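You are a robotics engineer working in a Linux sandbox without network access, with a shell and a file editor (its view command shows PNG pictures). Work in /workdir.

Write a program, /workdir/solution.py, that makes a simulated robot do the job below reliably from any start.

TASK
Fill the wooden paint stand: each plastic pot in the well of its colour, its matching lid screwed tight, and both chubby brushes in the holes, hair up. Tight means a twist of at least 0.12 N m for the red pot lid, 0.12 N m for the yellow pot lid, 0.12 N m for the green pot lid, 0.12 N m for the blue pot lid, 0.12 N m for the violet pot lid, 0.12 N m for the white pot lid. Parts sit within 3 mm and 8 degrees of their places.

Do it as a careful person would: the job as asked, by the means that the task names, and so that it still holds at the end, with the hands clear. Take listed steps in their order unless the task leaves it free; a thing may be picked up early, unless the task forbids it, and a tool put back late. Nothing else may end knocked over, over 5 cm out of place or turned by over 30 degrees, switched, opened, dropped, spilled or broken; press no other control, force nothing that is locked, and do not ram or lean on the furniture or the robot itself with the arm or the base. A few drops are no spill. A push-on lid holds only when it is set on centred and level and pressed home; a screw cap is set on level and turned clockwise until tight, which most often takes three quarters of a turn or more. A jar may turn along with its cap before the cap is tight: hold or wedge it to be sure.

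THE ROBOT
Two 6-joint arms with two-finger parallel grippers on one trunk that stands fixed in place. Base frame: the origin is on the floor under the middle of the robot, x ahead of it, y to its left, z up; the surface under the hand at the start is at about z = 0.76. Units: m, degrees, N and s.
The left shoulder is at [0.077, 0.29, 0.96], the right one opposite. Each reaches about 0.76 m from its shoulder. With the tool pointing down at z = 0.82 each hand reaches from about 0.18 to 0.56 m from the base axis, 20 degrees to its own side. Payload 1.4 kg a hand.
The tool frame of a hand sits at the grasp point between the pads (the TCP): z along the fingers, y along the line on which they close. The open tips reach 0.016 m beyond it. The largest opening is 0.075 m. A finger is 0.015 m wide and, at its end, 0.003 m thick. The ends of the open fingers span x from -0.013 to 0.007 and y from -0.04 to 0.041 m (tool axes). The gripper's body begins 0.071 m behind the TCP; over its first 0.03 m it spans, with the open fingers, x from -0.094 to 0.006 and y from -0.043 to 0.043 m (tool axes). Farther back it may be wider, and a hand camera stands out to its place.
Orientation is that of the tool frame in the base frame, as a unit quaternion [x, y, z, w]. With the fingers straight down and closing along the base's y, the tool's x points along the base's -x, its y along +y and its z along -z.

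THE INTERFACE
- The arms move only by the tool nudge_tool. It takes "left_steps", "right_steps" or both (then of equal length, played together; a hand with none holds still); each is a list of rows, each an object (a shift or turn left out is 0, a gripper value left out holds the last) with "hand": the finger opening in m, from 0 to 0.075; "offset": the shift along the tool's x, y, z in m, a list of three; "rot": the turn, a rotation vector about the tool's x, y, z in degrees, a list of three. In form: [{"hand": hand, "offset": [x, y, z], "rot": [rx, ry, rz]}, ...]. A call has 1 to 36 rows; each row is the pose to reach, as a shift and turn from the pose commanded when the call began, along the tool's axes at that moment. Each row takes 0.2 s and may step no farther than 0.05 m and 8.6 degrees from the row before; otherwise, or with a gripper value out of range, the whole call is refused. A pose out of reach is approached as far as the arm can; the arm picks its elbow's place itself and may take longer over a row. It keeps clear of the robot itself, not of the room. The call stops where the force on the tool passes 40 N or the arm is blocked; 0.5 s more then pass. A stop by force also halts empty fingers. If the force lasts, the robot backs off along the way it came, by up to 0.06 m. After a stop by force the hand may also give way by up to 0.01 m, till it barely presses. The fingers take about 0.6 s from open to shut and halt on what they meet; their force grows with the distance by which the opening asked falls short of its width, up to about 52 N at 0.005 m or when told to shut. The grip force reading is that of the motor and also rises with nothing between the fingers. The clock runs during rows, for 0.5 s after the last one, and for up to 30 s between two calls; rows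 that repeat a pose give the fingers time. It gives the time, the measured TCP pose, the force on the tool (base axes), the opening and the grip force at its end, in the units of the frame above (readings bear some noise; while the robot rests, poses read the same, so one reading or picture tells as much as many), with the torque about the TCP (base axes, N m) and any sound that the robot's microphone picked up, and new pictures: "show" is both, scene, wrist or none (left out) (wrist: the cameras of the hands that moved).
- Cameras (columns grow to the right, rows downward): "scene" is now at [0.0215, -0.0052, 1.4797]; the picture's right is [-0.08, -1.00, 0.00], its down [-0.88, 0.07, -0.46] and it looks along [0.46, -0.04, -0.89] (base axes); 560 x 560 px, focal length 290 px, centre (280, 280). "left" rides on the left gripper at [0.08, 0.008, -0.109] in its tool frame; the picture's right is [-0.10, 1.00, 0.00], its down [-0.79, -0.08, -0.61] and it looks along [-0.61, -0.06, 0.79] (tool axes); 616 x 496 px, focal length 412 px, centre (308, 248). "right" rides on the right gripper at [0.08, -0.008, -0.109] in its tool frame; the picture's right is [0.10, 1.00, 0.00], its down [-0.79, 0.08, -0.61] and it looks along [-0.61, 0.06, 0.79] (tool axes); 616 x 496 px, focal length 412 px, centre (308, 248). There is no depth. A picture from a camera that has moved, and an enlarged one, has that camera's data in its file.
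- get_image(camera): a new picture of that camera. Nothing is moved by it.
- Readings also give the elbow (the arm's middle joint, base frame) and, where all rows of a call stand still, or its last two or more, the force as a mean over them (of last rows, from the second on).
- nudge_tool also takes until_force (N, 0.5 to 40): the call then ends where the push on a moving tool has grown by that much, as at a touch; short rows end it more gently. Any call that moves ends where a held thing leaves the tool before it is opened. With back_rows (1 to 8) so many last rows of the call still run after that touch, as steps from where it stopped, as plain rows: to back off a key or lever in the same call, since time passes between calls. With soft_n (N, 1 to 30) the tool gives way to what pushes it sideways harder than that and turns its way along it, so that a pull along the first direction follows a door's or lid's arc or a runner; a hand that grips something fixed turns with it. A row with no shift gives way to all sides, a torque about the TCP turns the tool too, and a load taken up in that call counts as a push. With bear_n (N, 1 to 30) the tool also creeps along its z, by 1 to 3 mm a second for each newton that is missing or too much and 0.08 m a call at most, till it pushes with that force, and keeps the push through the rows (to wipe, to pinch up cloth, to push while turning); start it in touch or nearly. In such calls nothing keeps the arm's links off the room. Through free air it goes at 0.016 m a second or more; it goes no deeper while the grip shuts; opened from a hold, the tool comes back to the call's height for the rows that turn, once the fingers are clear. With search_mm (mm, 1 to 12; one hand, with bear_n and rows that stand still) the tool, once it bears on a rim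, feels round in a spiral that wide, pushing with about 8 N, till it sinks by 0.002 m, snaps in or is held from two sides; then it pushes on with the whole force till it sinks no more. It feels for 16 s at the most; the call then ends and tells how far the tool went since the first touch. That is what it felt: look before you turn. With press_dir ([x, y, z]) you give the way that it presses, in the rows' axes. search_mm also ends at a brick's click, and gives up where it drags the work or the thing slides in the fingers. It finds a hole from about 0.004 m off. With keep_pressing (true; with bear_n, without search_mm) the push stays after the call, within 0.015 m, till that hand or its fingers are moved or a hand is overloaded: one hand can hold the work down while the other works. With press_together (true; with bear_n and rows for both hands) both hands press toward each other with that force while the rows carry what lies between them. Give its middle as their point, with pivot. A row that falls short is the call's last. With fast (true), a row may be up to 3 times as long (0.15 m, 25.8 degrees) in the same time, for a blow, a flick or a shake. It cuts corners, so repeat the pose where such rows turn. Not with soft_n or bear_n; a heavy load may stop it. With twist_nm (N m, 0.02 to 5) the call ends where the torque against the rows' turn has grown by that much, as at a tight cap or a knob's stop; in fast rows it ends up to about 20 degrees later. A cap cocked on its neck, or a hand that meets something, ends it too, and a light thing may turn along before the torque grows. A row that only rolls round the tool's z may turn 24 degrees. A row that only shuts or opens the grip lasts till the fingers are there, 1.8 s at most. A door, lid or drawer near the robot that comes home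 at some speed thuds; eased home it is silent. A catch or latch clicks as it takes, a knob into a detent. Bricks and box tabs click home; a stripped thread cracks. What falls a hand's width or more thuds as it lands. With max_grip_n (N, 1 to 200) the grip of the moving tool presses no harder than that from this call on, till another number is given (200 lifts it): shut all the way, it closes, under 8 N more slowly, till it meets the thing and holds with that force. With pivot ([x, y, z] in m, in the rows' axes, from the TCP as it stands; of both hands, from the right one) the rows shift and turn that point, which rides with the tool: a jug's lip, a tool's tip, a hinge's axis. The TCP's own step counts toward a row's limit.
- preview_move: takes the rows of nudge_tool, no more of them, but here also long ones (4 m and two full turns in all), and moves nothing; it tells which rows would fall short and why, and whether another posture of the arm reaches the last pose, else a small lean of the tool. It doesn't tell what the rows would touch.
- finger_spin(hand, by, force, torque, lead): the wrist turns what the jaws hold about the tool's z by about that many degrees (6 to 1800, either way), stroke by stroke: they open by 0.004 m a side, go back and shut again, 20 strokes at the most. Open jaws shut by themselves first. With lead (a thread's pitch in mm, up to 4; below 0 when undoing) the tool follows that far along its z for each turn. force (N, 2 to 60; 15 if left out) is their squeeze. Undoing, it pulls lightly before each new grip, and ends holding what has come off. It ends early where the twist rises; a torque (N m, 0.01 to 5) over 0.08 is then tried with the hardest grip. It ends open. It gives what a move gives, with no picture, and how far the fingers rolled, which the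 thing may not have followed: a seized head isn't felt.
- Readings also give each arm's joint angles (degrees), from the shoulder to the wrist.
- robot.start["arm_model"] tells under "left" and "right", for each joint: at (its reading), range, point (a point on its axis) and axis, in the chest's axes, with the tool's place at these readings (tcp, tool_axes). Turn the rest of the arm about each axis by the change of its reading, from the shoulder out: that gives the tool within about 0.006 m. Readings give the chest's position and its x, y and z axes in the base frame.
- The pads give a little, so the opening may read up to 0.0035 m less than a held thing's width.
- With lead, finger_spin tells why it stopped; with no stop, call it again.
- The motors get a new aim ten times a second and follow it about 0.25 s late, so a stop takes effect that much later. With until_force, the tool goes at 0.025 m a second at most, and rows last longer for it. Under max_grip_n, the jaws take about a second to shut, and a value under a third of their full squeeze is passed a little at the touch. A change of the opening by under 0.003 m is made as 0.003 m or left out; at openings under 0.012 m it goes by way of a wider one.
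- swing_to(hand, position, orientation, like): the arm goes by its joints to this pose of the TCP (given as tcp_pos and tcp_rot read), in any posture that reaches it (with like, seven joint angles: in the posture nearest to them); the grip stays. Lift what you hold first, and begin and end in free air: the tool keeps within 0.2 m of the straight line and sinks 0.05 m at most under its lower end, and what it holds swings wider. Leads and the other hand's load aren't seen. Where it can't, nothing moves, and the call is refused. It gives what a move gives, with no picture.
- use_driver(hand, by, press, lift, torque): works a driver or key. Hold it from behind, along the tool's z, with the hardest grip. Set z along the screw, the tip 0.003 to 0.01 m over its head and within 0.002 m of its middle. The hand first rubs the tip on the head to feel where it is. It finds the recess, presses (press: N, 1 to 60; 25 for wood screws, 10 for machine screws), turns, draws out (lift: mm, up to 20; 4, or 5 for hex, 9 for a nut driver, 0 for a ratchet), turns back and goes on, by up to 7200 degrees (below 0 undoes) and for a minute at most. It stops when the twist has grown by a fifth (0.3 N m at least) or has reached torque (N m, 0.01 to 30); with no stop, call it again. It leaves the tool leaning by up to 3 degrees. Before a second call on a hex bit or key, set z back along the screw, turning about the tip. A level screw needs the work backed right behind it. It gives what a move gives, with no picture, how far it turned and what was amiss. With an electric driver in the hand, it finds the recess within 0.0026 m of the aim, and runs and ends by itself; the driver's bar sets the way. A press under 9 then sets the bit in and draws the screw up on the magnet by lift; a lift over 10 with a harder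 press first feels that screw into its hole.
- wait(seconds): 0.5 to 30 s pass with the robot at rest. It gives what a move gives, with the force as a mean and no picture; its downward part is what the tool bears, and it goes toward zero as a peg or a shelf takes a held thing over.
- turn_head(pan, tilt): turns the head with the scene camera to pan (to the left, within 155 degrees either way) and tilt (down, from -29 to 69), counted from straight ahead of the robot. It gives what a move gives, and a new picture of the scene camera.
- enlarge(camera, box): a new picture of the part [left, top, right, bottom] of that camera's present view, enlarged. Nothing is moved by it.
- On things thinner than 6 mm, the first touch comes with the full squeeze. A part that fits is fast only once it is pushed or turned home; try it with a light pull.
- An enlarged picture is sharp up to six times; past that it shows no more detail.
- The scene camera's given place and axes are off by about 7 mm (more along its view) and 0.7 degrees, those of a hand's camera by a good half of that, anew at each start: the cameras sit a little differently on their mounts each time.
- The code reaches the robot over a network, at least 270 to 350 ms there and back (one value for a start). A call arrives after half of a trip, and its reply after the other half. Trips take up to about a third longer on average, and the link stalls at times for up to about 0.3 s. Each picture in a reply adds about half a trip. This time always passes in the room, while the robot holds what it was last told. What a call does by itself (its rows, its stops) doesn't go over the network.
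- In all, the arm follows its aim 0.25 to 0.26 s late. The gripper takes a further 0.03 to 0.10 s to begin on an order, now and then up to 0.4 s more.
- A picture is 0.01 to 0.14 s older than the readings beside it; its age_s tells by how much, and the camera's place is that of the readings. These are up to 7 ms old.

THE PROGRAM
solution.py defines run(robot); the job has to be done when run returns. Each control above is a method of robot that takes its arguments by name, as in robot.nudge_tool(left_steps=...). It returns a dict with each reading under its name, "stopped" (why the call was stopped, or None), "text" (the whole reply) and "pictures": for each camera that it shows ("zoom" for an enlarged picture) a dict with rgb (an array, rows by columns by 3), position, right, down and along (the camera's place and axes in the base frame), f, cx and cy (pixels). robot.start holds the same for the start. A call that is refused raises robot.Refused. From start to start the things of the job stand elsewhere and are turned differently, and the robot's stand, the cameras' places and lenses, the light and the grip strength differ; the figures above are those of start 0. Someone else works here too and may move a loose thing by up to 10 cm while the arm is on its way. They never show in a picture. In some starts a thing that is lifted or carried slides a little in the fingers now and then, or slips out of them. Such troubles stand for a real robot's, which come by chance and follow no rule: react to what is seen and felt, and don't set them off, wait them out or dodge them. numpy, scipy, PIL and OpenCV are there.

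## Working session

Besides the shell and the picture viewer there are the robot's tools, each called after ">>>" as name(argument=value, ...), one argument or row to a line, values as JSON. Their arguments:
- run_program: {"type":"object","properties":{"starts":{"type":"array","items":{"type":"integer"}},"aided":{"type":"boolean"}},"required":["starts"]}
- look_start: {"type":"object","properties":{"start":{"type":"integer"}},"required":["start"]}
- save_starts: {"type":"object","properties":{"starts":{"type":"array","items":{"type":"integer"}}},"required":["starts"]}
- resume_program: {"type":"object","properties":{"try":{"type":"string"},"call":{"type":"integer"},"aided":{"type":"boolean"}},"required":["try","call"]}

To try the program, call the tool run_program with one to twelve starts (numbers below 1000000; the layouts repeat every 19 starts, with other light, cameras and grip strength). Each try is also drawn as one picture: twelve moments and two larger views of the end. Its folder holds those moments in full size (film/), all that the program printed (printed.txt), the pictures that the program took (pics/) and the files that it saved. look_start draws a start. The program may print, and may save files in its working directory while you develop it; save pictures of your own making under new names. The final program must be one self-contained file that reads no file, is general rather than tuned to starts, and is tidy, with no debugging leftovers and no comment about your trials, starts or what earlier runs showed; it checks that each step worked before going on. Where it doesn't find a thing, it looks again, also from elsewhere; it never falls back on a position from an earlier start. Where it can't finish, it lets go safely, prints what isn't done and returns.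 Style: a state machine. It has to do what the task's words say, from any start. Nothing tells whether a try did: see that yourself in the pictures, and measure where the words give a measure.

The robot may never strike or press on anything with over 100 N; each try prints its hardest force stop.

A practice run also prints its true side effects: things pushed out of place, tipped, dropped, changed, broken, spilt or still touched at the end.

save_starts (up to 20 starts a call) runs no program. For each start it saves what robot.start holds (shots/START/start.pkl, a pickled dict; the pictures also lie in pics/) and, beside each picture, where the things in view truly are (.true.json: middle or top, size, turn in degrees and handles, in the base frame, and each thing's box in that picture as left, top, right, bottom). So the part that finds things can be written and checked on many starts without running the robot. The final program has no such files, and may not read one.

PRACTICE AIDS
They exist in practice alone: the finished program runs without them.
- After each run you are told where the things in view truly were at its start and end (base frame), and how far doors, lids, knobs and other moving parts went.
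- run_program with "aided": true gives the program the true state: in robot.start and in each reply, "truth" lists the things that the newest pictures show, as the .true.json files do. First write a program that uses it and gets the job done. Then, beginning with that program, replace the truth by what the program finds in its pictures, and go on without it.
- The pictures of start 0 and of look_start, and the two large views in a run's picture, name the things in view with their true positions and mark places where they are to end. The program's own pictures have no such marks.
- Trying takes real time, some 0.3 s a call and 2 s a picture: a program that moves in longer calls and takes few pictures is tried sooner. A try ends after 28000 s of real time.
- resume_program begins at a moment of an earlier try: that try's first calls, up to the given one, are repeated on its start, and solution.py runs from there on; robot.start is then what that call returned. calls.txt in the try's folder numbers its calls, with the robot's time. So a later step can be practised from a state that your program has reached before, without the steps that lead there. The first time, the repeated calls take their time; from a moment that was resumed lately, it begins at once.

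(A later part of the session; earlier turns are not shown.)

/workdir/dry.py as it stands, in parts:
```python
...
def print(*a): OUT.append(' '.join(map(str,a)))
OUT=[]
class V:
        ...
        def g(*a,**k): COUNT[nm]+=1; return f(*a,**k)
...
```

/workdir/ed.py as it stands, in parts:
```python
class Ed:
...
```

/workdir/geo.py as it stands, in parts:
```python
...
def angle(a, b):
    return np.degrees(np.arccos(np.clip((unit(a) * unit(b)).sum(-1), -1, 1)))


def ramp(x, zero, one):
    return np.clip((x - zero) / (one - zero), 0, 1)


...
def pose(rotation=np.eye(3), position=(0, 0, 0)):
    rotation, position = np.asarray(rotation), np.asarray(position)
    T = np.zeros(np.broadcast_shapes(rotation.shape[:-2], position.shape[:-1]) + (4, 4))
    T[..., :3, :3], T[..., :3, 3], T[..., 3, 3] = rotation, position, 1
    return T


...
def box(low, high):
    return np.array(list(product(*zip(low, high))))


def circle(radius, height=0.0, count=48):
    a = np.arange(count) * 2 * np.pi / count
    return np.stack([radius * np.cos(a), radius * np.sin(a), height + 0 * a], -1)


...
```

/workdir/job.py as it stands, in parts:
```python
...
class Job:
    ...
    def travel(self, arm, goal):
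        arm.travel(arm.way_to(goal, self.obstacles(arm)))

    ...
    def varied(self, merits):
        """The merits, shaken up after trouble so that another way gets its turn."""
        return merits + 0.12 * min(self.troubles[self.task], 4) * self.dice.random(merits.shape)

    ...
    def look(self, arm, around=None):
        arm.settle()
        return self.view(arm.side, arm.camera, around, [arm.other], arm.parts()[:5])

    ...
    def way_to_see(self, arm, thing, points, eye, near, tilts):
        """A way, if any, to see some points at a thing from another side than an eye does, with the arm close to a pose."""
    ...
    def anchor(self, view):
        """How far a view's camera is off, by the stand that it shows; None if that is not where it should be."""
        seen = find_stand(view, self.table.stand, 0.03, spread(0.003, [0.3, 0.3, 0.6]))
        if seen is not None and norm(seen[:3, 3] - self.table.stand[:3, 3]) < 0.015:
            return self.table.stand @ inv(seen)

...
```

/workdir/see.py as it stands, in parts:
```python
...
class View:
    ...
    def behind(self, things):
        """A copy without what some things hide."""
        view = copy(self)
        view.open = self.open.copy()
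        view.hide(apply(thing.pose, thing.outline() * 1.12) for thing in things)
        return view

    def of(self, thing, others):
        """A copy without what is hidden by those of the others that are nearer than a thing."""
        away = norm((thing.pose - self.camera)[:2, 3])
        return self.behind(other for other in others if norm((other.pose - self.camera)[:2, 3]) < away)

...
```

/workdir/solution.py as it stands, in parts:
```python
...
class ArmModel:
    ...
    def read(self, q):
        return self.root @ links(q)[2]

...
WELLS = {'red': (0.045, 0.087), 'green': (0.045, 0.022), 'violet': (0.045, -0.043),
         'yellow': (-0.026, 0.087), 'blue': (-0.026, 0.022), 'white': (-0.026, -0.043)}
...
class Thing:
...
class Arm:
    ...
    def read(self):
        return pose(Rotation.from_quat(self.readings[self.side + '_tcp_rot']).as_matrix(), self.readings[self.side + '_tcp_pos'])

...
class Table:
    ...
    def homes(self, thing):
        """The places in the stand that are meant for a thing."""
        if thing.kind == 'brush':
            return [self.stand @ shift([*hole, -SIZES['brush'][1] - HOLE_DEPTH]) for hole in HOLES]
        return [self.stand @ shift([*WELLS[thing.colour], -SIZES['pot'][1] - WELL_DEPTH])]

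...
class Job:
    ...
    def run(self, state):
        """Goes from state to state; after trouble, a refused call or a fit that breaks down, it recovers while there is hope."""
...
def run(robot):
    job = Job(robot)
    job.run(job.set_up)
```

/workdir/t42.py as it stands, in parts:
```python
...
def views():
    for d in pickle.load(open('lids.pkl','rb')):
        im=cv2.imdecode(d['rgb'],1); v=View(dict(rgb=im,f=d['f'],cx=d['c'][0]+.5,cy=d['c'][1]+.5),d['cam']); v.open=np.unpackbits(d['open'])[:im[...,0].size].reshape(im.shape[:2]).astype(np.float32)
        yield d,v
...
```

```bash
cd /workdir && sed -n 620,885p job.py
```

```text
        self.confirm(areas)
        self.search(areas)
        return self.calibrate if len(self.calibrated) < 2 else self.choose

    def calibrate(self):
        """Learns an arm's errors from pictures of the stand."""
        arm = next(arm for arm in self.arms if arm not in self.calibrated)
        stand, joints, cameras, miss = self.table.stand, [], [], 1
        arm.model.errors = arm.model.MEAN
        for way in CALIBRATION_VIEWS:
            self.go_over(arm, stand[:3, 3] + 0.02 * Y, *way)
            view = self.look(arm)
            rough = spot_stand(view, stand, 0.05, range(-9, 10, 3))
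            self.cameras[arm.side].balance(view, rough)
            seen = find_stand(view, rough, 0.05, spread(0.01, [5, 5, 10]))
            if seen is not None:
                joints.append(arm.joints)
                cameras.append(stand @ inv(seen) @ view.camera)
                miss = arm.model.learn(np.array(joints), np.array(cameras))
        if len(joints) < 5 or miss > 0.003:
            raise Trouble(f'the {arm.side} arm does not agree with its camera')
        self.calibrated.add(arm)
        self.park(arm)
        return self.calibrate if len(self.calibrated) < 2 else self.choose

    def undone(self):
        """The tasks that are left: colours, then brushes."""
        colours = [colour for colour, group in self.table.paints.items() if group[0] not in self.done]
        return colours + [brush for brush in self.table.brushes if brush not in self.done]

    def choose(self):
        """Keeps to a task through three troubles, then tries the others first; standing brushes would be in the way."""
        tasks = [task for task in self.undone() if self.troubles[task] < PATIENCE]
        self.task = min(tasks, key=lambda task: self.troubles[task] // 3 + 1.5 * (task not in WELLS), default=None)
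        group = self.table.paints.get(self.task, [self.task])
        if any(arm.load and arm.load not in group for arm in self.arms):
            return self.put_aside
        if self.task is None:
            return None
        if any(thing.pose is None for thing in group):
            return self.seek
        if self.task in self.table.brushes:
            planted = any(norm(self.task.pose - home).max() < 1e-6 for home in self.table.homes(self.task))
            return self.inspect_brush if planted else self.plant_brush
        return self.seat_jar if self.task in self.tight else self.stage_pot

    def seek(self):
        """Looks for missing things farther out with the head, then from the hands."""
        table = self.table
        for arm, way in [(None, 0), *product(self.arms, [(-0.08, 0.04), (0.08, 0.04), (0.08, 0.3), (-0.1, 0.3)])]:
            if arm is None:
                middles = product((-0.05, 0.25), (-0.55, -0.18, 0.18, 0.55), [0])
                corners = [apply(table.bench, middle + box((-0.2, -0.2, 0), (0.2, 0.2, 0))) for middle in middles]
                self.search([(self.look_down(around), around) for around in corners])
            elif not arm.load:
                middle = apply(table.bench, [way[0], way[1] * arm.sign, 0])
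                self.park(arm.other)
                self.go_over(arm, middle, 0, 15, 0, 0.29)
                self.search([(self.look(arm), middle + box((-0.16, -0.2, 0), (0.16, 0.2, 0)))])
            missing = [str(thing) for thing in table.paints.get(self.task, [self.task]) if thing.pose is None]
            if not missing:
                return self.choose
        self.troubles[self.task] += 2
        self.barren.clear()
        for mate in table.paints.get(self.task, []):
            if mate.pose is not None:
                self.missed(mate)
        raise Trouble('not found: ' + ', '.join(missing))

    def stage_pot(self):
        """Stands the pot where a hand can turn a lid on it."""
        pot, *lid = self.table.paints[self.task]
        spot = self.table.spot(pot, -0.04)
        if self.holder(pot) or not stands_at(pot, spot):
            if lid and self.holder(lid[0]):
                return self.put_aside
            self.set_down(self.bring(pot, spot), spot)
        return self.set_lid if lid else self.screw_lid

    def set_lid(self):
        pot, lid = self.table.paints[self.task]
        for beside in BESIDE:
            goal = shift(pot.pose[:3, 3] + LID_SET * Z)
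            arm = self.bring(lid, goal, pot)
            self.hover(arm, goal, pot, unveil=True)
            self.measure_load(arm)
            if self.task in self.covered and self.pot_hangs_on(arm):
                return self.stage_pot
            view = self.look(arm, apply(pot.pose, pot.outline() * 1.7)).behind([lid])
            if not self.find_resting([view], pot):
                raise self.missed(pot)
            if angle(pot.pose[:3, 2], Z) > 30:
                raise Trouble(f'the {pot} does not stand')
            pot.pose = find_standing(view, pot)
            self.covered.add(self.task)
            if self.insert(arm, shift(pot.pose[:3, 3] + LID_SET * Z), NECK_DEPTH, beside):
                arm.release()
                self.table.paints[self.task] = [Thing('jar', self.task, shift([*lid.pose[:2, 3], pot.pose[2, 3]]))]
                return self.screw_lid
        raise Trouble(f'the {lid} does not go onto its pot')

    def screw_lid(self):
        """Screws the lid most of the way on, and sees that the pot comes along when it is lifted."""
        jar = self.table.paints[self.task][0]
        lid = Thing('lid', jar.colour, shift(jar.pose[:3, 3] + LID_SET * Z))
        grasp = pose(DOWN, 0.0115 * Z)
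        strokes = {arm: arm.stroke(lid.pose, grasp, self.table.obstacles(jar)) for arm in self.arms}
        arm = max(self.arms, key=lambda arm: min(len(strokes[arm]), 36) - 5 * norm(arm.tool[:3, 3] - lid.pose[:3, 3]))
        stroke = strokes[arm]
        if len(stroke) < 12:
            raise Trouble(f'no hand can turn the {lid}')
        self.park(arm.other)
        arm.set_opening(lid.opening)
        tool = lid.pose @ stroke[0] @ grasp
        self.travel(arm, shift(0.045 * Z) @ tool)
        place, merit = find_near([self.look_at(arm, lid, 0.015)], lid, lid.pose, spread([0.01, 0.01, 0.002], 3), tool)
        if merit < CLOSE_MERIT['lid']:
            raise Trouble(f'the {lid} is not on its pot')
        lid.pose = shift(place[:3, 3])
        self.twirl(arm, lid, stroke, grasp)
        arm.move(shift(0.05 * Z) @ arm.aim, 0.006)
        if not self.pot_hangs_on(arm):
            self.table.paints[self.task] = [Thing('pot', jar.colour, shift([*lid.pose[:2, 3], jar.pose[2, 3]])), lid]
            raise Trouble(f'the {lid} has not taken hold')
        self.measure_load(arm)
        return self.tighten_lid

    def tighten_lid(self):
        """One hand holds the pot from below and feels the twist while the other turns the lid."""
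        jar = self.table.paints[self.task][0]
        arm, grasps = self.holder(jar), GRASPS['jar'][0]
        helper = arm.other
        self.meet(arm, np.where((grasps[:, 2, 2] > 0.999) & (grasps[:, 2, 3] < 0), 0, -np.inf), AIR_TURN)
        tight = any(self.wring(arm, helper) for _ in range(4))
        helper.release()
        self.park(helper)
        if not tight:
            raise Trouble(f'the {jar.colour} lid does not come tight')
        self.tight.add(self.task)
        self.measure_load(arm)
        return self.seat_jar

    def seat_jar(self):
        jar = self.table.paints[self.task][0]
        home = self.table.homes(jar)[0]
        for beside in BESIDE:
            arm = self.bring(jar, home)
            self.hover(arm, home)
            self.measure_load(arm)
            error = self.anchor(self.look(arm).behind([jar, *self.done]))
            if error is None:
                raise Trouble('the stand is not where it was')
            if self.insert(arm, inv(error) @ home, WELL_DEPTH, beside):
                arm.release()
                jar.pose = home
                return self.inspect_jar
        raise Trouble(f'the {jar} does not go into its well')

    def inspect_jar(self):
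        """Sees with the head, the hands clear, that the jar stands in its well."""
        jar = self.table.paints[self.task][0]
        self.park_both()
        view = self.look_down(apply(jar.pose, jar.outline() * 1.3)).of(jar, self.done)
        merit = find_home([view], jar, jar.pose)[1]
        if merit < (0.66 if jar.colour == 'white' else 0.48):
            raise Trouble(f'the {jar} is not seen in its well')
        self.done[jar] = merit
        return self.survey

    def plant_brush(self):
        """The other hand looks how the brush hangs over its hole and, before it is let go, that it has gone in."""
        brush, foot = self.task, SIZES['brush'][1] * Z
        home = next(home for home in self.table.homes(brush) if not self.table.taken(home[:3, 3], brush))
        for beside in BESIDE:
            arm = self.bring(brush, home)
            spun = self.hover(arm, home, height=HOLE_DEPTH + 0.035)
            arm.glide(shift((HOLE_DEPTH + 0.018) * Z) @ spun @ inv(arm.grip))
            brush.pose = expected = arm.load_pose
            if not self.find_held(self.views_of_brush(arm.other, brush, home, arm.camera[:3, 3]), arm, spread(0.003, 3)):
                raise self.missed(brush)
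            arm.grip = inv(arm.tool) @ brush.pose
            if norm(apply(brush.pose, foot) - apply(expected, foot)) > 0.008 or not self.insert(arm, home, HOLE_DEPTH, beside):
                continue
            upright = shift((apply(arm.load_pose, foot) - apply(home, foot)) * [1, 1, 0]) @ aligned(arm.load_pose, home)
            arm.glide(upright @ inv(arm.grip))
            place, merit = find_home(self.views_of_brush(arm.other, brush, home, arm.camera[:3, 3], exact=False), brush, home)
            if merit > PLANTED_MERIT and norm((place - home)[:2, 3]) < 0.006:
                arm.release()
                brush.pose = home
                return self.inspect_brush
            arm.move(shift((HOLE_DEPTH + 0.025) * Z) @ arm.aim, 0.005)
        raise Trouble(f'the {brush} does not go into its hole')

    def inspect_brush(self):
        """Sees from two sides that the brush stands upright in its hole."""
        brush, home = self.task, self.task.pose
        for arm in self.arms[::-1]:
            self.park(arm.other)
            place, merit = find_home(self.views_of_brush(arm, brush, home, self.head[:3, 3]), brush, home)
            if merit > PLANTED_MERIT and norm((place - home)[:2, 3]) < 0.0025:
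                self.done[brush] = PLANTED_MERIT
                return self.survey
        brush.pose = place if merit > PLANTED_MERIT else None
        raise Trouble(f'the {brush} does not stand upright in its hole')

    def recover(self):
        """Lets go of what is not properly held, and draws the hands away from what they stand around and from each other."""
        for arm in sorted(self.arms, key=lambda arm: (arm.fits(arm.load), arm.grip[2, 2] < 0) if arm.load else (True, True)):
            thing, tips = arm.load, apply(arm.tool, 0.01 * Z)
            if thing and not arm.fits(thing):
                arm.load = None
                thing.pose = thing.pose if self.holder(thing) else None
                arm.withdraw(thing.opening)
            elif thing and (arm.other.load is thing or thing not in self.table.things()):
                arm.release()
            elif not thing and self.table and any(other.distance(tips) < 0.012 for other in self.table.placed()):
                arm.withdraw(min(max(arm.opening + 0.012, 0.028), 0.075))
        for arm in sorted(self.arms, key=lambda arm: arm.load is not None):
            arm.shy_off(self.obstacles(arm))
        return self.survey if self.table else self.set_up

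    def put_aside(self):
        """Sets down what a hand holds on the free strip, standing or lying as its grip allows."""
        arm = next(arm for arm in self.arms if arm.load)
        thing = arm.load
        strip, handy = self.table.strip()
        lying = shift(thing.radius * Z) @ spin(np.array([0.0, 180, 90, 270])) @ spin(90.0, Y)
        standing = shift(-SIZES[thing.kind][1] * Z)
        stances = {'brush': lying[2:], 'lid': [standing, standing @ pose(DOWN)]}.get(thing.kind, [standing, *lying])
        places = (strip[::3, None] @ np.array(stances)).reshape(-1, 4, 4)
        rooms = clearance(places, thing.outline(), self.table.obstacles(thing), 0, 0.04)
        merits = 10 * rooms + (handy[::3, None] - 0.02 * np.arange(len(stances))).ravel() - 0.1 * np.abs(places[:, 1, 3])
        for drop, i in product((0.001, 0.006, 0.012, 0.02, 0.03), np.argsort(-merits)):
            goal = shift(drop * Z) @ places[i]
            if rooms[i] > 0.01 and np.isfinite(self.rate_load(arm, goal).max()):
                arm.move(self.hover(arm, goal, height=0.025) @ inv(arm.grip), 0.005)
                arm.release()
                return self.survey
        raise Trouble(f'there is no place to put the {thing} down')

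    def give_up(self):
        """Lowers what the hands still hold as far as there is room, and lets it go."""
        for arm in self.arms:
            if arm.load:
                way = shift(-np.arange(0.004, 0.4, 0.004)[:, None] * Z) @ arm.aim
                blocked = np.cumsum(arm.room(way, self.obstacles(arm)) <= 0) > 0
                arm.move(np.r_[[arm.aim], way[~blocked]][-1], 0.005)
                arm.release()

    def run(self, state):
        """Goes from state to state; after trouble, a refused call or a fit that breaks down, it recovers while there is hope."""
        while state:
            try:
                state = state()
            except (Trouble, self.robot.Refused, ValueError) as trouble:
                print('trouble:', trouble)
                self.troubles[self.task] += 1
                excess = self.troubles[self.task] - PATIENCE
                state = self.recover if excess < 4 else self.give_up if excess < 7 else None
        for task in self.undone() if self.table else ['the stand was not found']:
            print('not done:', task)


def run(robot):
    job = Job(robot)
    job.run(job.set_up)
```

```bash
cd /workdir && grep -n "def directions" -A12 geo.py; grep -n "def angle" -A6 geo.py; grep -n "def ramp" -A4 geo.py; cat dry.py; cat t82.py; cat mk.sh build.sh; cat ed.py; grep -n "way_to_see" job.py dbg*.py
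```

```text
113:def directions(tilts, step):
114-    """Axes at these tilts from upright, about a step in degrees apart."""
115-    return np.vstack([circle(np.sin(tilt), np.cos(tilt), max(1, round(360 / step * np.sin(tilt)))) for tilt in np.radians(tilts)])
116-
117-
118-# ---------------------------------------------------------------- arm model
119-
120-SHOULDER_OUT, UPPER_ARM, FOREARM, WRIST = 0.02, 0.264, 0.2523, 0.0739
121-FOREARM_BEND = np.radians(13.76)
122-WRIST_TO_TCP = np.array([0.044, 0, 0.1664])
123-JOINT_LOW = np.radians([-130, -80, 28, -87, -81, -117])
124-JOINT_HIGH = np.radians([130, 115, 170, 87, 81, 117])
125-
35:def angle(a, b):
36-    return np.degrees(np.arccos(np.clip((unit(a) * unit(b)).sum(-1), -1, 1)))
37-
38-
39-def ramp(x, zero, one):
40-    return np.clip((x - zero) / (one - zero), 0, 1)
41-
39:def ramp(x, zero, one):
40-    return np.clip((x - zero) / (one - zero), 0, 1)
41-
42-
43-def turn(vector):
# planning dry run with perfect tracking and no pictures
exec(open(sys.argv[1] if (sys:=__import__('sys')) and False else 'off.py').read())
import inspect
np.set_printoptions(precision=0,suppress=True,linewidth=170)
def print(*a): OUT.append(' '.join(map(str,a)))
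OUT=[]
class V:
    def __init__(s,arm): s.camera=arm.camera; s.eye=s.camera[:3,3]
    def behind(s,*a): return s
    def of(s,*a): return s
def nudge(arm,rows,end):
    arm.command=end
    if 'hand' in rows[0]:
        if rows[0]['hand']: arm.readings[arm.side+'_grip_width']=rows[0]['hand']
        else: arm.readings[arm.side+'_grip_width']-=.016
    else:
        arm.readings[arm.side+'_tcp_pos']=arm.command[:3,3]; arm.readings[arm.side+'_tcp_rot']=Rotation.from_matrix(arm.command[:3,:3]).as_quat()
    JOB[0].robot.n+=1
Arm.nudge=nudge; Arm.fits=lambda a,t:True; Arm.settle=lambda a:None; Arm.release=_release; Arm.press=lambda a,d:None
_go=Arm.go; WORST=[]
def go(arm,path):
    J=JOB[0]; path=np.array(path); F=arm.model.frames(path); o=[Solid(p) for p in arm.other.parts()]
    g=min(link_clearance(F,o+J.table.obstacles(arm.load),BOARD,.03).min(),clearance(path,arm.outline(),o[8:],0,.03).min())
    who=[f.function for f in inspect.stack()[1:8] if f.function not in('g','travel','<lambda>','<genexpr>')][:3]
    h=clearance(path,arm.outline(),o[:8],0,.03).min() if 'travel' in [f.function for f in inspect.stack()[1:3]] else 1
    WORST.append((g,h,who))
    if g<.009 or h<.006: print('TIGHT links %.0f hands %.0f'%(g*1e3,h*1e3),arm.side,J.task,who[:2],min([(round(1e3*link_clearance(F,[x],0,.03).min()),i) for i,x in enumerate(o+J.table.obstacles(arm.load))]),round(1e3*link_clearance(F,[],BOARD,.03).min()),np.degrees(arm.model.joints(path[-1])))
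    _go(arm,path)
Arm.go=go
Job.look=lambda J,arm,around=None:V(arm); Job.look_down=lambda J,a:V(J.arms[0])
Job.find_resting=lambda J,v,t:True
def find_held(J,v,h,l,fan=93): h.load.pose=h.load_pose; return .9 if RNG.random()<.7 else .4
Job.find_held=find_held
def anchor(J,v): return np.eye(4)
Job.anchor=anchor
fit=lambda *a,**k:(None,1,0); find_standing=lambda v,p:p.pose; find_home=lambda v,t,h:(h,.9); find_near=lambda v,t,g,*a:(g,.9)
Job.feel_end=lambda J,a:None
def insert(J,arm,goal,d,b): arm.glide(aligned(arm.load_pose,goal)@inv(arm.grip)); return True
Job.insert=insert
def wring(J,arm,helper):
    axis,start=arm.load_pose,arm.aim; arm.go(axis@spin(-np.arange(0,151,10.))@inv(axis)@start); return True
Job.wring=wring
def survey(J): J.park_both(); return J.choose
Job.survey=survey
COUNT=Counter()
for nm in ('meet','pick_up','set_down'):
    def mk(f,nm):
        def g(*a,**k): COUNT[nm]+=1; return f(*a,**k)
        return g
    setattr(Job,nm,mk(getattr(Job,nm),nm))
for run in sys.argv[1:]:
    RNG=np.random.default_rng(0); OUT.clear(); WORST.clear(); COUNT.clear(); t0=time.time()
    J,st=restore(Fake(),sorted(glob.glob(f'runs/{run}/state_*_stage_pot.pkl'))[0]); JOB[0]=J
    for t in J.table.things():
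        if t.pose is None: J.troubles[t if t.kind=='brush' else t.colour]=9
    J.run(J.choose)
    builtins.print(run,'done',len(J.done),dict(COUNT),'worst %.0f'%(1e3*min(w[0] for w in WORST)),'%.0f s'%(time.time()-t0))
    for l in OUT:
        if l.startswith(('TIGHT','trouble','not done')): builtins.print('    ',l[:150])
    sys.stdout.flush()
from dv import *
import re
rows=[]; A=[]
for d in sorted(glob.glob('runs/059_*')+glob.glob('runs/06[01]_*')):
    log=open(d+'/log.txt').read().split('\n'); C=pickle.load(open(d+'/cases.pkl','rb')); V=pickle.load(open(d+'/views.pkl','rb'))
    ins={int(m[1]):m[2] for l in log if (m:=re.match(r'  #(\d+) INSERT \w+ chubby brush (\w+)',l))}
    first=min([int(m[1]) for l in log if (m:=re.match(r'#(\d+) plant_brush',l))],default=9999)
    an={int(m[1]):'FAILED' not in l for l in log if (m:=re.match(r'  #(\d+) anchor',l))}
    for n,ok in an.items():
        if n>first and n in V: c=V[n][0]; A.append((angle(apply(c,unit(np.array([-.3,0,.95])))*0+c[:3,:3]@unit(np.array([-.3,0,.95])),-Z),ok))
    for c in C:
        if c[0]=='find_near' and c[3][0]=='brush' and len(c[1])==2 and all(n in an for n in c[1]):
            p=c[5][0][:3,3]; e=[(k[:3,3]-p)*[1,1,0] for k in c[2]]; a=angle(*e); a=90-abs(90-a)
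            nx=[k for k in ins if 0<k-max(c[1])<24]
            rows.append((round(a),ins[nx[0]] if nx else '-',d[-12:],c[1],None if not c[6] else ((p-c[6][0])*1e3).round(1)))
for r in sorted(rows,key=lambda r:r[0]):
    if r[0]<35 or r[1]!='True': print(*r)
print(len(rows)); A=np.array(A)
for lo in (30,40,50,60): k=(A[:,0]>=lo)&(A[:,0]<lo+10); print(lo+5,k.sum(),(1-A[k,1]).sum())
#!/bin/bash
# mk.sh [extra python lines...] : dev build
./build.sh geo.py plan.py hand.py see.py job.py dbg.py
for l in "$@"; do echo "$l" >> solution.py; done
python3 -m pyflakes solution.py 2>/dev/null | grep -v redefinition; python3 -c "import ast;ast.parse(open('solution.py').read())"
#!/bin/bash
# usage: build.sh files...  -> solution.py
cat "$@" | grep -v -E "^from (geo|lib|vis|see|hand|plan|job) import" > solution.py
class Ed:
    def __init__(s,f): s.f=f; s.s=open(f).read()
    def __enter__(s): return s
    def __call__(s,a,b):
        assert s.s.count(a)==1,(s.f,s.s.count(a),a)
        s.s=s.s.replace(a,b)
    def between(s,a,b,new):
        i=s.s.index(a); j=s.s.index(b,i); s.s=s.s[:i]+new+s.s[j:]
    def __exit__(s,*e):
        if e[0] is None: open(s.f,'w').write(s.s)
job.py:180:    def way_to_see(self, arm, thing, points, eye, near, tilts):
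job.py:259:            path = self.way_to_see(helper, thing, thing.spots(), view.eye, helper.tool, SIDE_TILTS)
job.py:292:            arm.travel(self.way_to_see(arm, brush, points, eye, arm.tool, (35, 45, 55, 65)))
job.py:374:        arm.travel(self.way_to_see(arm, thing, thing.spots(), apply(tool @ back, arm.model.mount[:3, 3]), tool @ back, tilts))
```

```bash
cd /workdir && ls; ls tries 2>/dev/null | tail -15; cat hand.py
```

```text
a.txt
b.txt
brush.pkl
build.sh
cal.pkl
d1.txt
d2.txt
dbg.py
dry.py
ds.py
dv.py
e1.py
e12.py
e13.py
e14.py
e2.py
e3.py
e4.py
e5.py
e6.py
e7.py
ed.py
ed1.py
ed2.py
ed3.py
ed4.py
ed5.py
endsheet.py
exp.py
geo.py
hand.py
job.py
kin.py
lib.py
lids.pkl
m1.py
m2.py
m3.py
m4.py
m5.py
m6.py
mk.sh
o1.txt
o2.txt
o23.pkl
off.py
old
pics
picsheet.py
plan.py
pots.pkl
refs.pkl
runs
rv.py
see.py
sheet.py
shots
solution.py
start0
t1.py
t10.py
t11.py
t12.py
t13.py
t14.py
t15.py
t16.py
t17.py
t18.py
t19.py
t2.py
t20.py
t21.py
t22.py
t23.py
t24.py
t25.py
t26.py
t27.py
t28.py
t29.py
t3.py
t30.py
t31.py
t32.py
t33.py
t34.py
t35.py
t36.py
t37.py
t38.py
t39.py
t4.py
t40.py
t41.py
t42.py
t43.py
t44.py
t45.py
t46.py
t47.py
t48.py
t49.py
t5.py
t50.py
t51.py
t52.py
t53.py
t54.py
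t55.py
t56.py
t57.py
t58.py
t59.py
t6.py
t60.py
t61.py
t62.py
t63.py
t64.py
t65.py
t66.py
t67.py
t68.py
t69.py
t7.py
t70.py
t71.py
t72.py
t73.py
t74.py
t75.py
t76.py
t77.py
t78.py
t79.py
t8.py
t80.py
t81.py
t82.py
t9.py
v
vis.py
x1.py
x2.py
x3.py
x4.py
x5.py
x6.py
x7.py
x8.py
x9.py
from plan import *

# ---------------------------------------------------------------- arms

STROKE_STEP, HELD_BACK = 6.0, 0.014
WRIST_FROM_TOOL = np.array([-0.044, 0, -0.24])
ARM_STIFFNESS, WRIST_STIFFNESS = 300, 9


class Trouble(Exception):
    """A step did not work."""


def camera_pose(picture):
    axes = np.array([picture['right'], picture['down'], picture['along']]).T
    return pose(Rotation.from_matrix(axes).as_matrix(), picture['position'])


class Arm:
    """One arm, moved in true poses of its tool."""

    def __init__(self, robot, side, readings):
        self.robot, self.side, self.readings = robot, side, readings
        self.sign = 1 if side == 'left' else -1
        self.command = self.read
        self.model = ArmModel([0.06, 0.3 * self.sign, 0.96], inv(self.read) @ camera_pose(robot.start['pictures'][side]))
        self.rest = joint_angles(pose(DOWN, [0.27, 0, 0.04])) + np.radians([72 * self.sign, 0, 0, 0, 0, 0])
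        self.lag = np.zeros(6)
        self.other = self.load = self.grip = None

    @property
    def read(self):
        return pose(Rotation.from_quat(self.readings[self.side + '_tcp_rot']).as_matrix(), self.readings[self.side + '_tcp_pos'])

    @property
    def joints(self):
        return self.model.joints_read(self.read)

    @property
    def tool(self):
        return self.model.true(self.joints)

    @property
    def aim(self):
        return self.model.true(self.model.joints_read(self.command))

    @property
    def camera(self):
        return self.tool @ self.model.mount

    @property
    def opening(self):
        return self.readings[self.side + '_grip_width']

    @property
    def torque(self):
        return np.dot(self.readings[self.side + '_moment'], self.read[:3, 2])

    @property
    def load_pose(self):
        return self.tool @ self.grip

    @property
    def load_upright(self):
        return angle(self.load_pose[:3, 2], Z) < 8

    @property
    def holds_hair(self):
        return apply(inv(self.grip), 0.008 * Z)[2] > HAIR

    def outline(self):
        """Points on the hand and its load, in the tool frame."""
        load = [apply(self.grip, self.load.outline())] if self.load else []
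        return np.vstack([hand_outline(self.opening), *load])

    def parts(self, berth=0):
        """Corners of the convex parts of the hand and the arm."""
        return [apply(self.tool, part) for part in hand_parts(self.opening)] + link_parts(self.model.frames(self.tool), berth)

    def solids(self):
        """The hand and the arm as obstacles for the other arm."""
        return [Solid(part) for part in self.parts(BERTH)]

    def room(self, tools, obstacles, floor=TABLE, enough=0.02):
        """For each tool pose, how far the arm, the hand and its load stay from some obstacles."""
        return np.minimum(clearance(tools, self.outline(), obstacles, floor, enough),
                          link_clearance(self.model.frames(tools), obstacles, floor, enough))

    def nudge(self, rows, end):
        """Plays rows that lead to a pose.

        A stop leaves the robot aiming at where the tool is, a row out of reach as far off as before.
        """
        lag = self.model.joints_read(self.command) - self.joints
        reply = self.robot.nudge_tool(**{self.side + '_steps': rows})
        self.readings.update(reply)
        self.command = end
        if reply['stopped'] or 'out of reach' in reply['text']:
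            self.command = self.read if reply['stopped'] else self.model.read(self.joints + lag)
            raise Trouble(f"the {self.side} arm {reply['stopped'] or 'fell short'}")

    def go(self, path):
        """Goes through true poses, a row for each."""
        aims = [self.command]
        for aim in self.model.read(np.clip(self.model.joints(path), JOINT_LOW, JOINT_HIGH)):
            aims.extend(line(aims[-1], aim, 0.04))
        for first in range(1, len(aims), 24):
            part = np.array(aims[first:first + 24])
            ways = untwist(inv(self.command) @ part)
            self.nudge([{'offset': way[:3].tolist(), 'rot': np.degrees(way[3:]).tolist()} for way in ways], part[-1])

    def move(self, goal, step=0.015):
        self.go(line(self.aim, goal, step))

    def glide(self, goal, stage=0.01):
        """Goes straight to a pose in short stages, aiming off by as much as the joints have been lagging."""
        way = line(self.tool, goal, stage / 2)
        for part in np.array_split(way, (len(way) + 1) // 2):
            lag = self.model.joints_read(self.command) - self.joints
            self.lag = 0.7 * lag + 0.3 * self.lag
            self.go(self.model.true(self.model.joints(part) + self.lag))
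            due = self.model.true(self.model.joints_read(self.command) - self.lag)
            if norm((self.tool - due)[:3, 3]) > HELD_BACK:
                raise Trouble(f'something holds the {self.side} hand back')

    def press(self, depth):
        """Aims lower by a depth, slowly; the soft joints turn that into about 0.3 N a millimetre."""
        self.move(shift(-depth * Z) @ self.aim, 0.0025)

    def bear(self, aim, forces):
        """Aims off from a pose by as much as the arm and the wrist give way when the load bears with each of some forces."""
        wrist = apply(aim, WRIST_FROM_TOOL)
        bends = turn(np.cross(self.load_pose[:3, 3] - wrist, forces) / WRIST_STIFFNESS)
        self.go(pose(bends, wrist + forces / ARM_STIFFNESS) @ shift(-wrist) @ aim)

    def within_reach(self, tool):
        """A tool pose, leant by a few degrees if the joints would meet their limits on the last of the way to it."""
        tools = tool @ along(directions(range(0, 9, 2), 2), np.zeros(3))
        margins = self.model.margin(tools[:, None] @ shift([0 * Z, -0.02 * Z])).min(1)
        return tools[(np.minimum(margins, 2) - norm(self.model.joints(tools) - self.model.joints(tool))).argmax()]

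    def way_to(self, goal, obstacles, spare=0):
        """The lowest way to a pose that clears the obstacles well; else the best one, or None if that has not so much to spare."""
        outline, start = self.outline(), self.aim
        ends = np.array([start, goal])
        drawn_in = shift(0.1 * unit((self.model.root - ends)[:, :3, 3] * [1, 1, 0])) @ ends

        def gaps(poses):
            return self.room(np.r_[poses, shift(-0.008 * Z) @ poses], obstacles).reshape(2, -1).min(0)

        def reached(poses):
            return np.clip(self.model.joints(poses), JOINT_LOW, JOINT_HIGH)

        def way(turns, height):
            def raised(T):
                return shift(np.maximum(0, height - apply(T, outline)[..., 2].min(-1))[..., None] * Z) @ T

            first, last = raised(turns)
            a, b = reached(first), reached(last)
            across = self.model.true(np.linspace(a, b, int(np.degrees(np.abs(b - a).max()) / 4) + 2))
            return self.model.true(reached(np.vstack([line(start, first, 0.02), raised(across), line(last, goal, 0.02)])))

        at_start, at_goal = gaps(ends)
        wanted = min(0.012, at_start - 0.001, at_goal - 0.001)
        heights = [TABLE] * int(norm(goal[:3, 3] - start[:3, 3]) < 0.08) + [0.825, 0.86, 0.9, 0.94, 0.98]
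        tried = []
        for turns, height in product((ends, ends @ shift(-APPROACH * Z), drawn_in), heights):
            path = way(turns, height)
            tried.append((gaps(path).min(), path))
            if tried[-1][0] >= wanted:
                break
        gap, path = max(tried, key=lambda entry: entry[0])
        return path if gap > min(spare, at_start, max(at_goal, -0.002)) - 0.004 else None

    def travel(self, path):
        if path is None:
            raise Trouble(f'the {self.side} arm finds no free way')
        self.go(path)
        miss = untwist(inv(self.command) @ self.read)
        if norm(miss[:3]) > 0.03 or norm(miss[3:]) > 0.12:
            self.command = self.read
            raise Trouble(f'the {self.side} arm has not arrived')

    def stroke(self, place, grasp, obstacles):
        """The longest run of clockwise spins of a place through which the hand can keep a grasp."""
        spins = spin(-np.arange(0, 720, STROKE_STEP))
        tools = place @ spins @ grasp
        outline, as_read = hand_outline(0.053), self.model.read(self.model.joints(tools))
        gaps = np.minimum(clearance(tools, outline, obstacles), clearance(as_read, outline, [TRUNK], 0))
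        runs = np.split(spins, np.flatnonzero((self.model.margin(tools) < 5) | (gaps < 0.004)))
        return max((run[1:] for run in runs), key=len)

    def way_to_rest(self, obstacles, spare=0):
        return [] if np.abs(self.joints - self.rest).max() < 0.1 else self.way_to(self.model.true(self.rest), obstacles, spare)

    def park(self, obstacles):
        path = self.way_to_rest(obstacles, -np.inf)
        if len(path):
            self.travel(path)

    def shy_off(self, obstacles):
        """Moves a little way to where there is the most room, if the other arm is close."""
        if self.room(self.tool[None], self.other.solids(), 0)[0] < 0.015:
            ways = shift(np.array([0.02, 0.04])[:, None, None] * directions([0, 45, 90], 45)) @ self.aim
            rooms = np.mean([self.room(tools, obstacles, enough=0.06) for tools in ways], 0)
            self.move(ways[1, (rooms - (self.model.margin(ways[1]) < 0)).argmax()])

    def settle(self):
        self.readings.update(self.robot.wait(seconds=0.5))

    def set_opening(self, opening):
        self.nudge([{'hand': opening}] * 2, self.command)

    def fits(self, thing):
        return 0.72 * 2 * thing.radius - 0.001 < self.opening < 2 * thing.radius + 0.002

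    def check_grip(self, thing):
        if not self.fits(thing):
            raise Trouble(f'the {self.side} hand, {1000 * self.opening:.0f} mm open, does not hold the {thing}')

    def shut_on(self, thing):
        """Grips a thing, which the pads centre and square up between them."""
        self.set_opening(0)
        self.check_grip(thing)
        if thing.kind == 'brush' and self.opening < HAIR_WIDTH:
            raise Trouble(f'the {self.side} hand has met the hair of the {thing}')
        seen = inv(self.tool) @ thing.pose
        self.load, self.grip = thing, along(seen[:3, 2] * [1, 0, 1], seen[:3, 3] * [1, 0, 1])

    def release(self):
        """Opens the hand and draws it back."""
        thing, self.load = self.load, None
        thing.pose = self.load_pose
        self.withdraw(thing.opening)

    def withdraw(self, opening):
        self.set_opening(opening)
        self.move(self.aim @ shift(-APPROACH * Z), 0.01)
```

```bash
cd /workdir && cat > ed6.py <<'EOF'
from ed import Ed
with Ed('job.py') as e:
    e('''    def way_to_see(self, arm, thing, points, eye, near, tilts):
        """A way, if any, to see some points at a thing from another side than an eye does, with the arm close to a pose."""
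''','''    def way_to_see(self, arm, thing, points, eye, near, tilts, spent=()):
        """A way, if any, to see some points at a thing from another side than an eye does, with the arm close to a pose.

        It shuns the sides from which spent eyes have looked.
        """
''')
    e('''        merits = self.varied(4 * seen.mean(-1) + 2 * sides[:, None] - 0.3''','''        for other in spent:
            sides -= 1.5 * ramp(angle(across, np.cross(target - other, thing.pose[:3, 2]) * -1), 25, 10)
        merits = self.varied(4 * seen.mean(-1) + 2 * sides[:, None] - 0.3''')
    e("np.cross(target - other, thing.pose[:3, 2]) * -1","np.cross(other - target, thing.pose[:3, 2])")
    e('''        points, views = np.r_[handle, hole + circle(0.025, 0.002, 4), stand_end], []
        for _ in range(4):
            arm.travel(self.way_to_see(arm, brush, points, eye, arm.tool, (35, 45, 55, 65)))
            view = self.look(arm, hole + box((-0.07, -0.07, -0.01), (0.07, 0.07, 0.13)))
            error, eye = self.anchor(view.behind([*self.done, brush])), view.eye
            if error is not None:
                view.camera = error @ view.camera
            if error is not None or not exact:
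                views.append(view.of(brush, self.done))
''','''        points, views, spent = np.r_[handle, hole + circle(0.025, 0.002, 4), stand_end], [], []
        for _ in range(5):
            arm.travel(self.way_to_see(arm, brush, points, eye, arm.tool, (35, 45, 55, 65), spent))
            view = self.look(arm, hole + box((-0.07, -0.07, -0.01), (0.07, 0.07, 0.13)))
            spent.append(view.eye)
            error = self.anchor(view.behind([*self.done, brush]))
            if error is not None:
                view.camera = error @ view.camera
            if error is not None or not exact:
                views.append(view.of(brush, self.done))
                eye = view.eye
''')
EOF
python3 ed6.py && sed -n 180,208p job.py && grep -n "views_of_brush\|way_to_see\|anchor" dbg.py off.py | head -20; cat off.py | head -60
```

```text
    def way_to_see(self, arm, thing, points, eye, near, tilts, spent=()):
        """A way, if any, to see some points at a thing from another side than an eye does, with the arm close to a pose.

        It shuns the sides from which spent eyes have looked.
        """
        target, mount, ways, obstacles = points.mean(0), arm.model.mount, directions(tilts, 15), self.obstacles(arm)
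        sight = pose(along(CLEAR_SIGHT, np.zeros(3))[:3, :3], mount[:3, 3])
        tools = along(-ways, target)[:, None] @ SPINS[::2] @ shift(-0.21 * Z) @ inv(sight)
        open_air = in_sight(points, target + 0.21 * ways, [obstacle for obstacle in obstacles if obstacle is not thing])
        seen = open_air[:, None] * self.cameras[arm.side].shows(mount, hand_parts(arm.opening)[:5], apply(inv(tools), points))
        across = np.cross(ways, thing.pose[:3, 2])
        if thing.kind == 'brush':
            apart = 90 - np.abs(90 - angle(across, np.cross(eye - target, thing.pose[:3, 2])))
            sides = ramp(apart, 10, 55) * ramp(norm(across), 0.4, 0.85)
        else:
            sides = ramp(angle(ways, eye - target), 10, 38) * ramp(norm(across), 0, 0.45)
        for other in spent:
            sides -= 1.5 * ramp(angle(across, np.cross(other - target, thing.pose[:3, 2])), 25, 10)
        merits = self.varied(4 * seen.mean(-1) + 2 * sides[:, None] - 0.3 * norm(arm.model.joints(tools) - arm.model.joints(near)))
        usable = (arm.model.margin(tools) > 4) & (seen.mean(-1) > 0.4)
        tools, merits = tools[usable], merits[usable]
        for first in range(0, len(tools), 100):
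            batch = np.argsort(-merits)[first:first + 100]
            room = arm.room(tools[batch], obstacles, BOARD, 0.04)
            best = np.argsort(-merits[batch] - 0.7 * ramp(room, 0.022, 0.04))
            for tool in tools[batch][best][room[best] > 0.022][:8]:
                path = arm.way_to(tool, obstacles, 0.014)
                if path is not None:
                    return path
dbg.py:43:wrap('anchor',lambda J,r,v:print('  #%d anchor FAILED'%J.robot.n) if r is None else print('  #%d anchor'%J.robot.n,(apply(r,J.table.stand[:3,3])-J.table.stand[:3,3])*1e3,np.degrees(untwist(r)[3:])))
# offline restore of a logged state
import sys,glob,types,re
src=open('solution.py').read(); exec(src)
class Fake:
    Refused=RuntimeError; start={}
def state(run,n):
    return restore(Fake(),glob.glob(f'runs/{run}/state_%04d*.pkl'%n)[0])[0]
print=builtins.print
```

```bash
cd /workdir && cat > dry2.py <<'EOF'
# dry run with a stand that is hidden from some sides; prints the separation of the two brush views
src2=open('dry.py').read()
a,b=src2.split("for run in sys.argv[1:]:")
exec(a)
SEP=[]; NV=[0]
def anchor(J,v):
    if J.task in WELLS: return np.eye(4)
    NV[0]+=1
    d=v.eye-J.table.stand[:3,3]; az=np.degrees(np.arctan2(d[1],d[0]))
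    return None if abs((az-BAD[0]+180)%360-180)<15 else np.eye(4)
Job.anchor=anchor
_vb=Job.views_of_brush
def vb(J,arm,brush,home,eye,exact=True):
    NV[0]=0; BAD[0]=RNG.uniform(0,360)
    vs=_vb(J,arm,brush,home,eye,exact)
    e=[(v.eye-home[:3,3])*[1,1,0] for v in vs]; a=angle(*e)
    SEP.append((round(90-abs(90-a)),NV[0])); return vs
Job.views_of_brush=vb
BAD=[0]
b=b.replace("    for l in OUT:","    builtins.print('   sep',[f'{s}/{n}' for s,n in SEP]); SEP.clear()\n    for l in OUT:")
b=b.replace("    J.run(J.choose)","""    for c,g in J.table.paints.items():
        jar=Thing('jar',c,None); jar.pose=J.table.homes(jar)[0]; g[:]=[jar]; J.done[jar]=.9
    J.run(J.choose)""")
exec("for run in sys.argv[1:]:"+b)
EOF
nproc; ls runs | grep ^061
./mk.sh "STOP=lambda J,n:sum(J.troubles.values())>16" "FORCE=24"
R=$(ls runs | grep ^061)
(for r in $R; do echo $r; done) | OMP_NUM_THREADS=1 timeout 550 xargs -P 4 -n 1 python3 dry2.py > d1.txt 2>&1; cat d1.txt
cp old/v14/solution.py solution.py
```

```text
2
061_start172
061_start173
061_start174
061_start175
061_start176
061_start177
061_start178
061_start179
061_start180
061_start181
061_start182
061_start183
061_start174 done 8 {'pick_up': 2} worst 22 28 s
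   sep ['47/2', '64/2', '46/2', '68/2', '72/2', '57/4']
061_start172 done 8 {'pick_up': 2, 'meet': 1} worst 23 44 s
   sep ['35/4', '48/2', '87/2', '78/4', '86/2', '56/2']
061_start173 done 8 {'pick_up': 2, 'meet': 1} worst 2 46 s
   sep ['46/2', '46/2', '64/2', '63/3', '66/2', '57/2']
     TIGHT links 2 hands 15 left chubby brush ['views_of_brush', 'vb'] (2, 2) 30 [ -59.   29.  113.    2.  -45. -110.]
061_start175 done 8 {'pick_up': 2, 'meet': 2} worst 30 49 s
   sep ['46/2', '46/2', '46/2', '58/2', '50/2', '67/2']
061_start176 done 8 {'pick_up': 2} worst 20 30 s
   sep ['66/2', '66/2', '45/2', '63/2', '63/2', '84/4']
061_start178 done 8 {'pick_up': 2} worst 29 31 s
   sep ['47/2', '64/2', '47/2', '38/4', '86/2', '56/2']
061_start179 done 8 {'pick_up': 2} worst 30 34 s
   sep ['47/2', '32/2', '70/2', '65/2', '50/2', '53/3']
061_start180 done 8 {'pick_up': 2} worst 30 34 s
   sep ['35/4', '46/2', '48/2', '56/2', '67/2', '51/2']
061_start177 done 8 {'pick_up': 2, 'meet': 2} worst 30 69 s
   sep ['62/2', '62/2', '78/2', '55/3', '51/2', '67/2']
061_start182 done 8 {'pick_up': 2} worst 22 35 s
   sep ['47/2', '48/2', '61/2', '63/2', '55/2', '61/3']
061_start183 done 8 {'pick_up': 2} worst 30 30 s
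   sep ['47/2', '48/2', '63/2', '55/2', '55/2', '51/4']
061_start181 done 8 {'pick_up': 2, 'meet': 1} worst 12 51 s
   sep ['62/4', '48/2', '63/2', '74/3', '51/2', '58/2']
```

```bash
cd /workdir && grep -n "def link_clearance" -B2 -A28 plan.py; grep -n "def clearance" -A22 plan.py; grep -n "def link_parts" -A14 plan.py; grep -n "BERTH" *.py | grep -v "^t[0-9]\|solution" | head; grep -n "def hand_parts" -A22 plan.py
```

```text
132-
133-
134:def link_clearance(frames, obstacles, floor=TABLE, enough=0.02):
135-    """For each posture of an arm, how far its links stay from the floor and the obstacles."""
136-    lines = [np.linspace(bone[:-1], bone[1:], 8).reshape(-1, 3) for bone in BONES]
137-    gaps = [clearance(frame, points, obstacles, floor, enough + LINK_RADIUS) for frame, points in zip(frames, lines)]
138-    return np.min(gaps, 0) - LINK_RADIUS
139-
140-
141-# ---------------------------------------------------------------- grasps
142-
143-APPROACH, HOVER = 0.06, 0.045
144-CAMERA_FROM_TOOL = np.array([0.08, 0, -0.109])
145-SPINS = spin(np.arange(0, 360, 10.0))
146-
147-
148-def make_grasps(kind, places):
149-    """Tool poses in a thing's frame, up to a spin about its axis, and their merits.
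150-
151-    They lean every way from the axis, at places given as (height on the axis, distance ahead of the TCP, merit).
152-    Round things are best taken along their axis, a brush so that the hand's camera does not see it end on.
153-    """
154-    tools, merits = [], []
155-    palm = [Solid(part) for part in hand_parts(0)[4:]]
156-    outline = Thing(kind, None, None).outline()
157-    for lean, (height, ahead, merit) in product(np.arange(-180, 180, 7.5), places):
158-        tool = pose(DOWN, height * Z) @ spin(lean, Y) @ shift(-ahead * Z)
159-        if min(part.distance(apply(inv(tool), outline)).min() for part in palm) > 0.008:
160-            tools.append(tool)
161-            end_on = ramp(abs(unit(apply(tool, CAMERA_FROM_TOOL - APPROACH * Z))[2]), 0.85, 0.95)
162-            merits.append(merit - (0.6 * end_on if kind == 'brush' else 0.3 * abs(np.sin(np.radians(lean)))))
100:def clearance(tools, outline, obstacles, floor=TABLE, enough=0.02):
101-    """For each tool pose, how far the outline stays from the floor and the obstacles."""
102-    gap = np.minimum((tools[:, 2, :3] @ outline.T).min(1) + tools[:, 2, 3] - floor, enough)
103-    free = np.flatnonzero(gap > 0)
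104-    points = apply(tools[free], outline).reshape(-1, 3)
105-    owner = np.repeat(free, len(outline))
106-    hulls = [o.corners if isinstance(o, Solid) else apply(o.pose, o.outline()) for o in obstacles]
107-    low = points[:, 2] < max([hull[:, 2].max() for hull in hulls], default=0) + enough
108-    points, owner = points[low], owner[low]
109-    for obstacle, hull in zip(obstacles, hulls):
110-        near = ((points > hull.min(0) - enough) & (points < hull.max(0) + enough)).all(1)
111-        np.minimum.at(gap, owner[near], obstacle.distance(points[near]))
112-    return gap
113-
114-
115-def in_sight(points, eyes, obstacles):
116-    """For each eye and point, 0 to 1: whether no obstacle is in between."""
117-    rays = points + np.linspace(0.1, 0.9, 17)[:, None, None, None] * (eyes[:, None] - points)
118-    gaps = np.min([obstacle.distance(rays.reshape(-1, 3)) for obstacle in obstacles], 0)
119-    return ramp(gaps, 0, 0.008).reshape(rays.shape[:-1]).min(0)
120-
121-
122-# Middle lines of the upper arm, the cranked forearm and the wrist with its motor, each in its link's frame.
128:def link_parts(frames, berth=0):
129-    """Corners of the convex parts of an arm, with a berth around them."""
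130-    ball = (LINK_RADIUS + berth) * directions([0, 45, 90, 135, 180], 45)
131-    return [apply(frame, np.r_[a + ball, b + ball]) for frame, bone in zip(frames, BONES) for a, b in zip(bone, bone[1:])]
132-
133-
134-def link_clearance(frames, obstacles, floor=TABLE, enough=0.02):
135-    """For each posture of an arm, how far its links stay from the floor and the obstacles."""
136-    lines = [np.linspace(bone[:-1], bone[1:], 8).reshape(-1, 3) for bone in BONES]
137-    gaps = [clearance(frame, points, obstacles, floor, enough + LINK_RADIUS) for frame, points in zip(frames, lines)]
138-    return np.min(gaps, 0) - LINK_RADIUS
139-
140-
141-# ---------------------------------------------------------------- grasps
142-
e12.py:8:    e("LINK_RADIUS = 0.048","LINK_RADIUS, BERTH = 0.048, 0.018")
e12.py:19:        return [Solid(part) for part in self.parts(BERTH)]
e12.py:154:    e("link_parts(giver.model.frames(places[i] @ held))]).min() > 0.018:","link_parts(giver.model.frames(places[i] @ held), BERTH)]).min() > 0.01:")
hand.py:82:        return [Solid(part) for part in self.parts(BERTH)]
job.py:459:                if taker.room(way, [Solid(part) for part in link_parts(giver.model.frames(places[i] @ held), BERTH)]).min() > 0.01:
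plan.py:125:LINK_RADIUS, BERTH = 0.048, 0.018
75:def hand_parts(opening):
76-    """Corners of the convex parts of a hand in its tool frame, the fingers first."""
77-    def section(side, z, back, thickness):
78-        return [(x, side * (opening / 2 + y), z) for x in (back, 0.006) for y in (0, thickness)]
79-
80-    levels = [(0.016, -0.006, 0.003), (-0.02, -0.041, 0.009), (-0.071, -0.097, 0.028)]
81-    fingers = [np.array(section(side, *a) + section(side, *b)) for a, b in zip(levels, levels[1:]) for side in (1, -1)]
82-    return fingers + [box((-0.097, -0.045, -0.105), (0.008, 0.045, -0.071)),
83-                      box((-0.08, -0.036, -0.21), (-0.008, 0.036, -0.105)),
84-                      box((0.008, -0.014, -0.125), (0.07, 0.014, -0.1)),
85-                      box((0.07, -0.022, -0.136), (0.104, 0.022, -0.1))]
86-
87-
88-def filled(corners, step):
89-    """Points on and in a convex part."""
90-    return np.vstack([np.linspace(a, b, int(norm(a - b) / step) + 2) for a, b in combinations(corners, 2)])
91-
92-
93-def hand_outline(opening):
94-    """Points on and in a hand, in its tool frame."""
95-    points = np.vstack([filled(part, 0.014) for part in hand_parts(opening)])
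96-    corners = np.vstack(hand_parts(opening))
97-    return np.vstack([corners, points[np.unique(np.round(points / 0.014), axis=0, return_index=True)[1]]])
```

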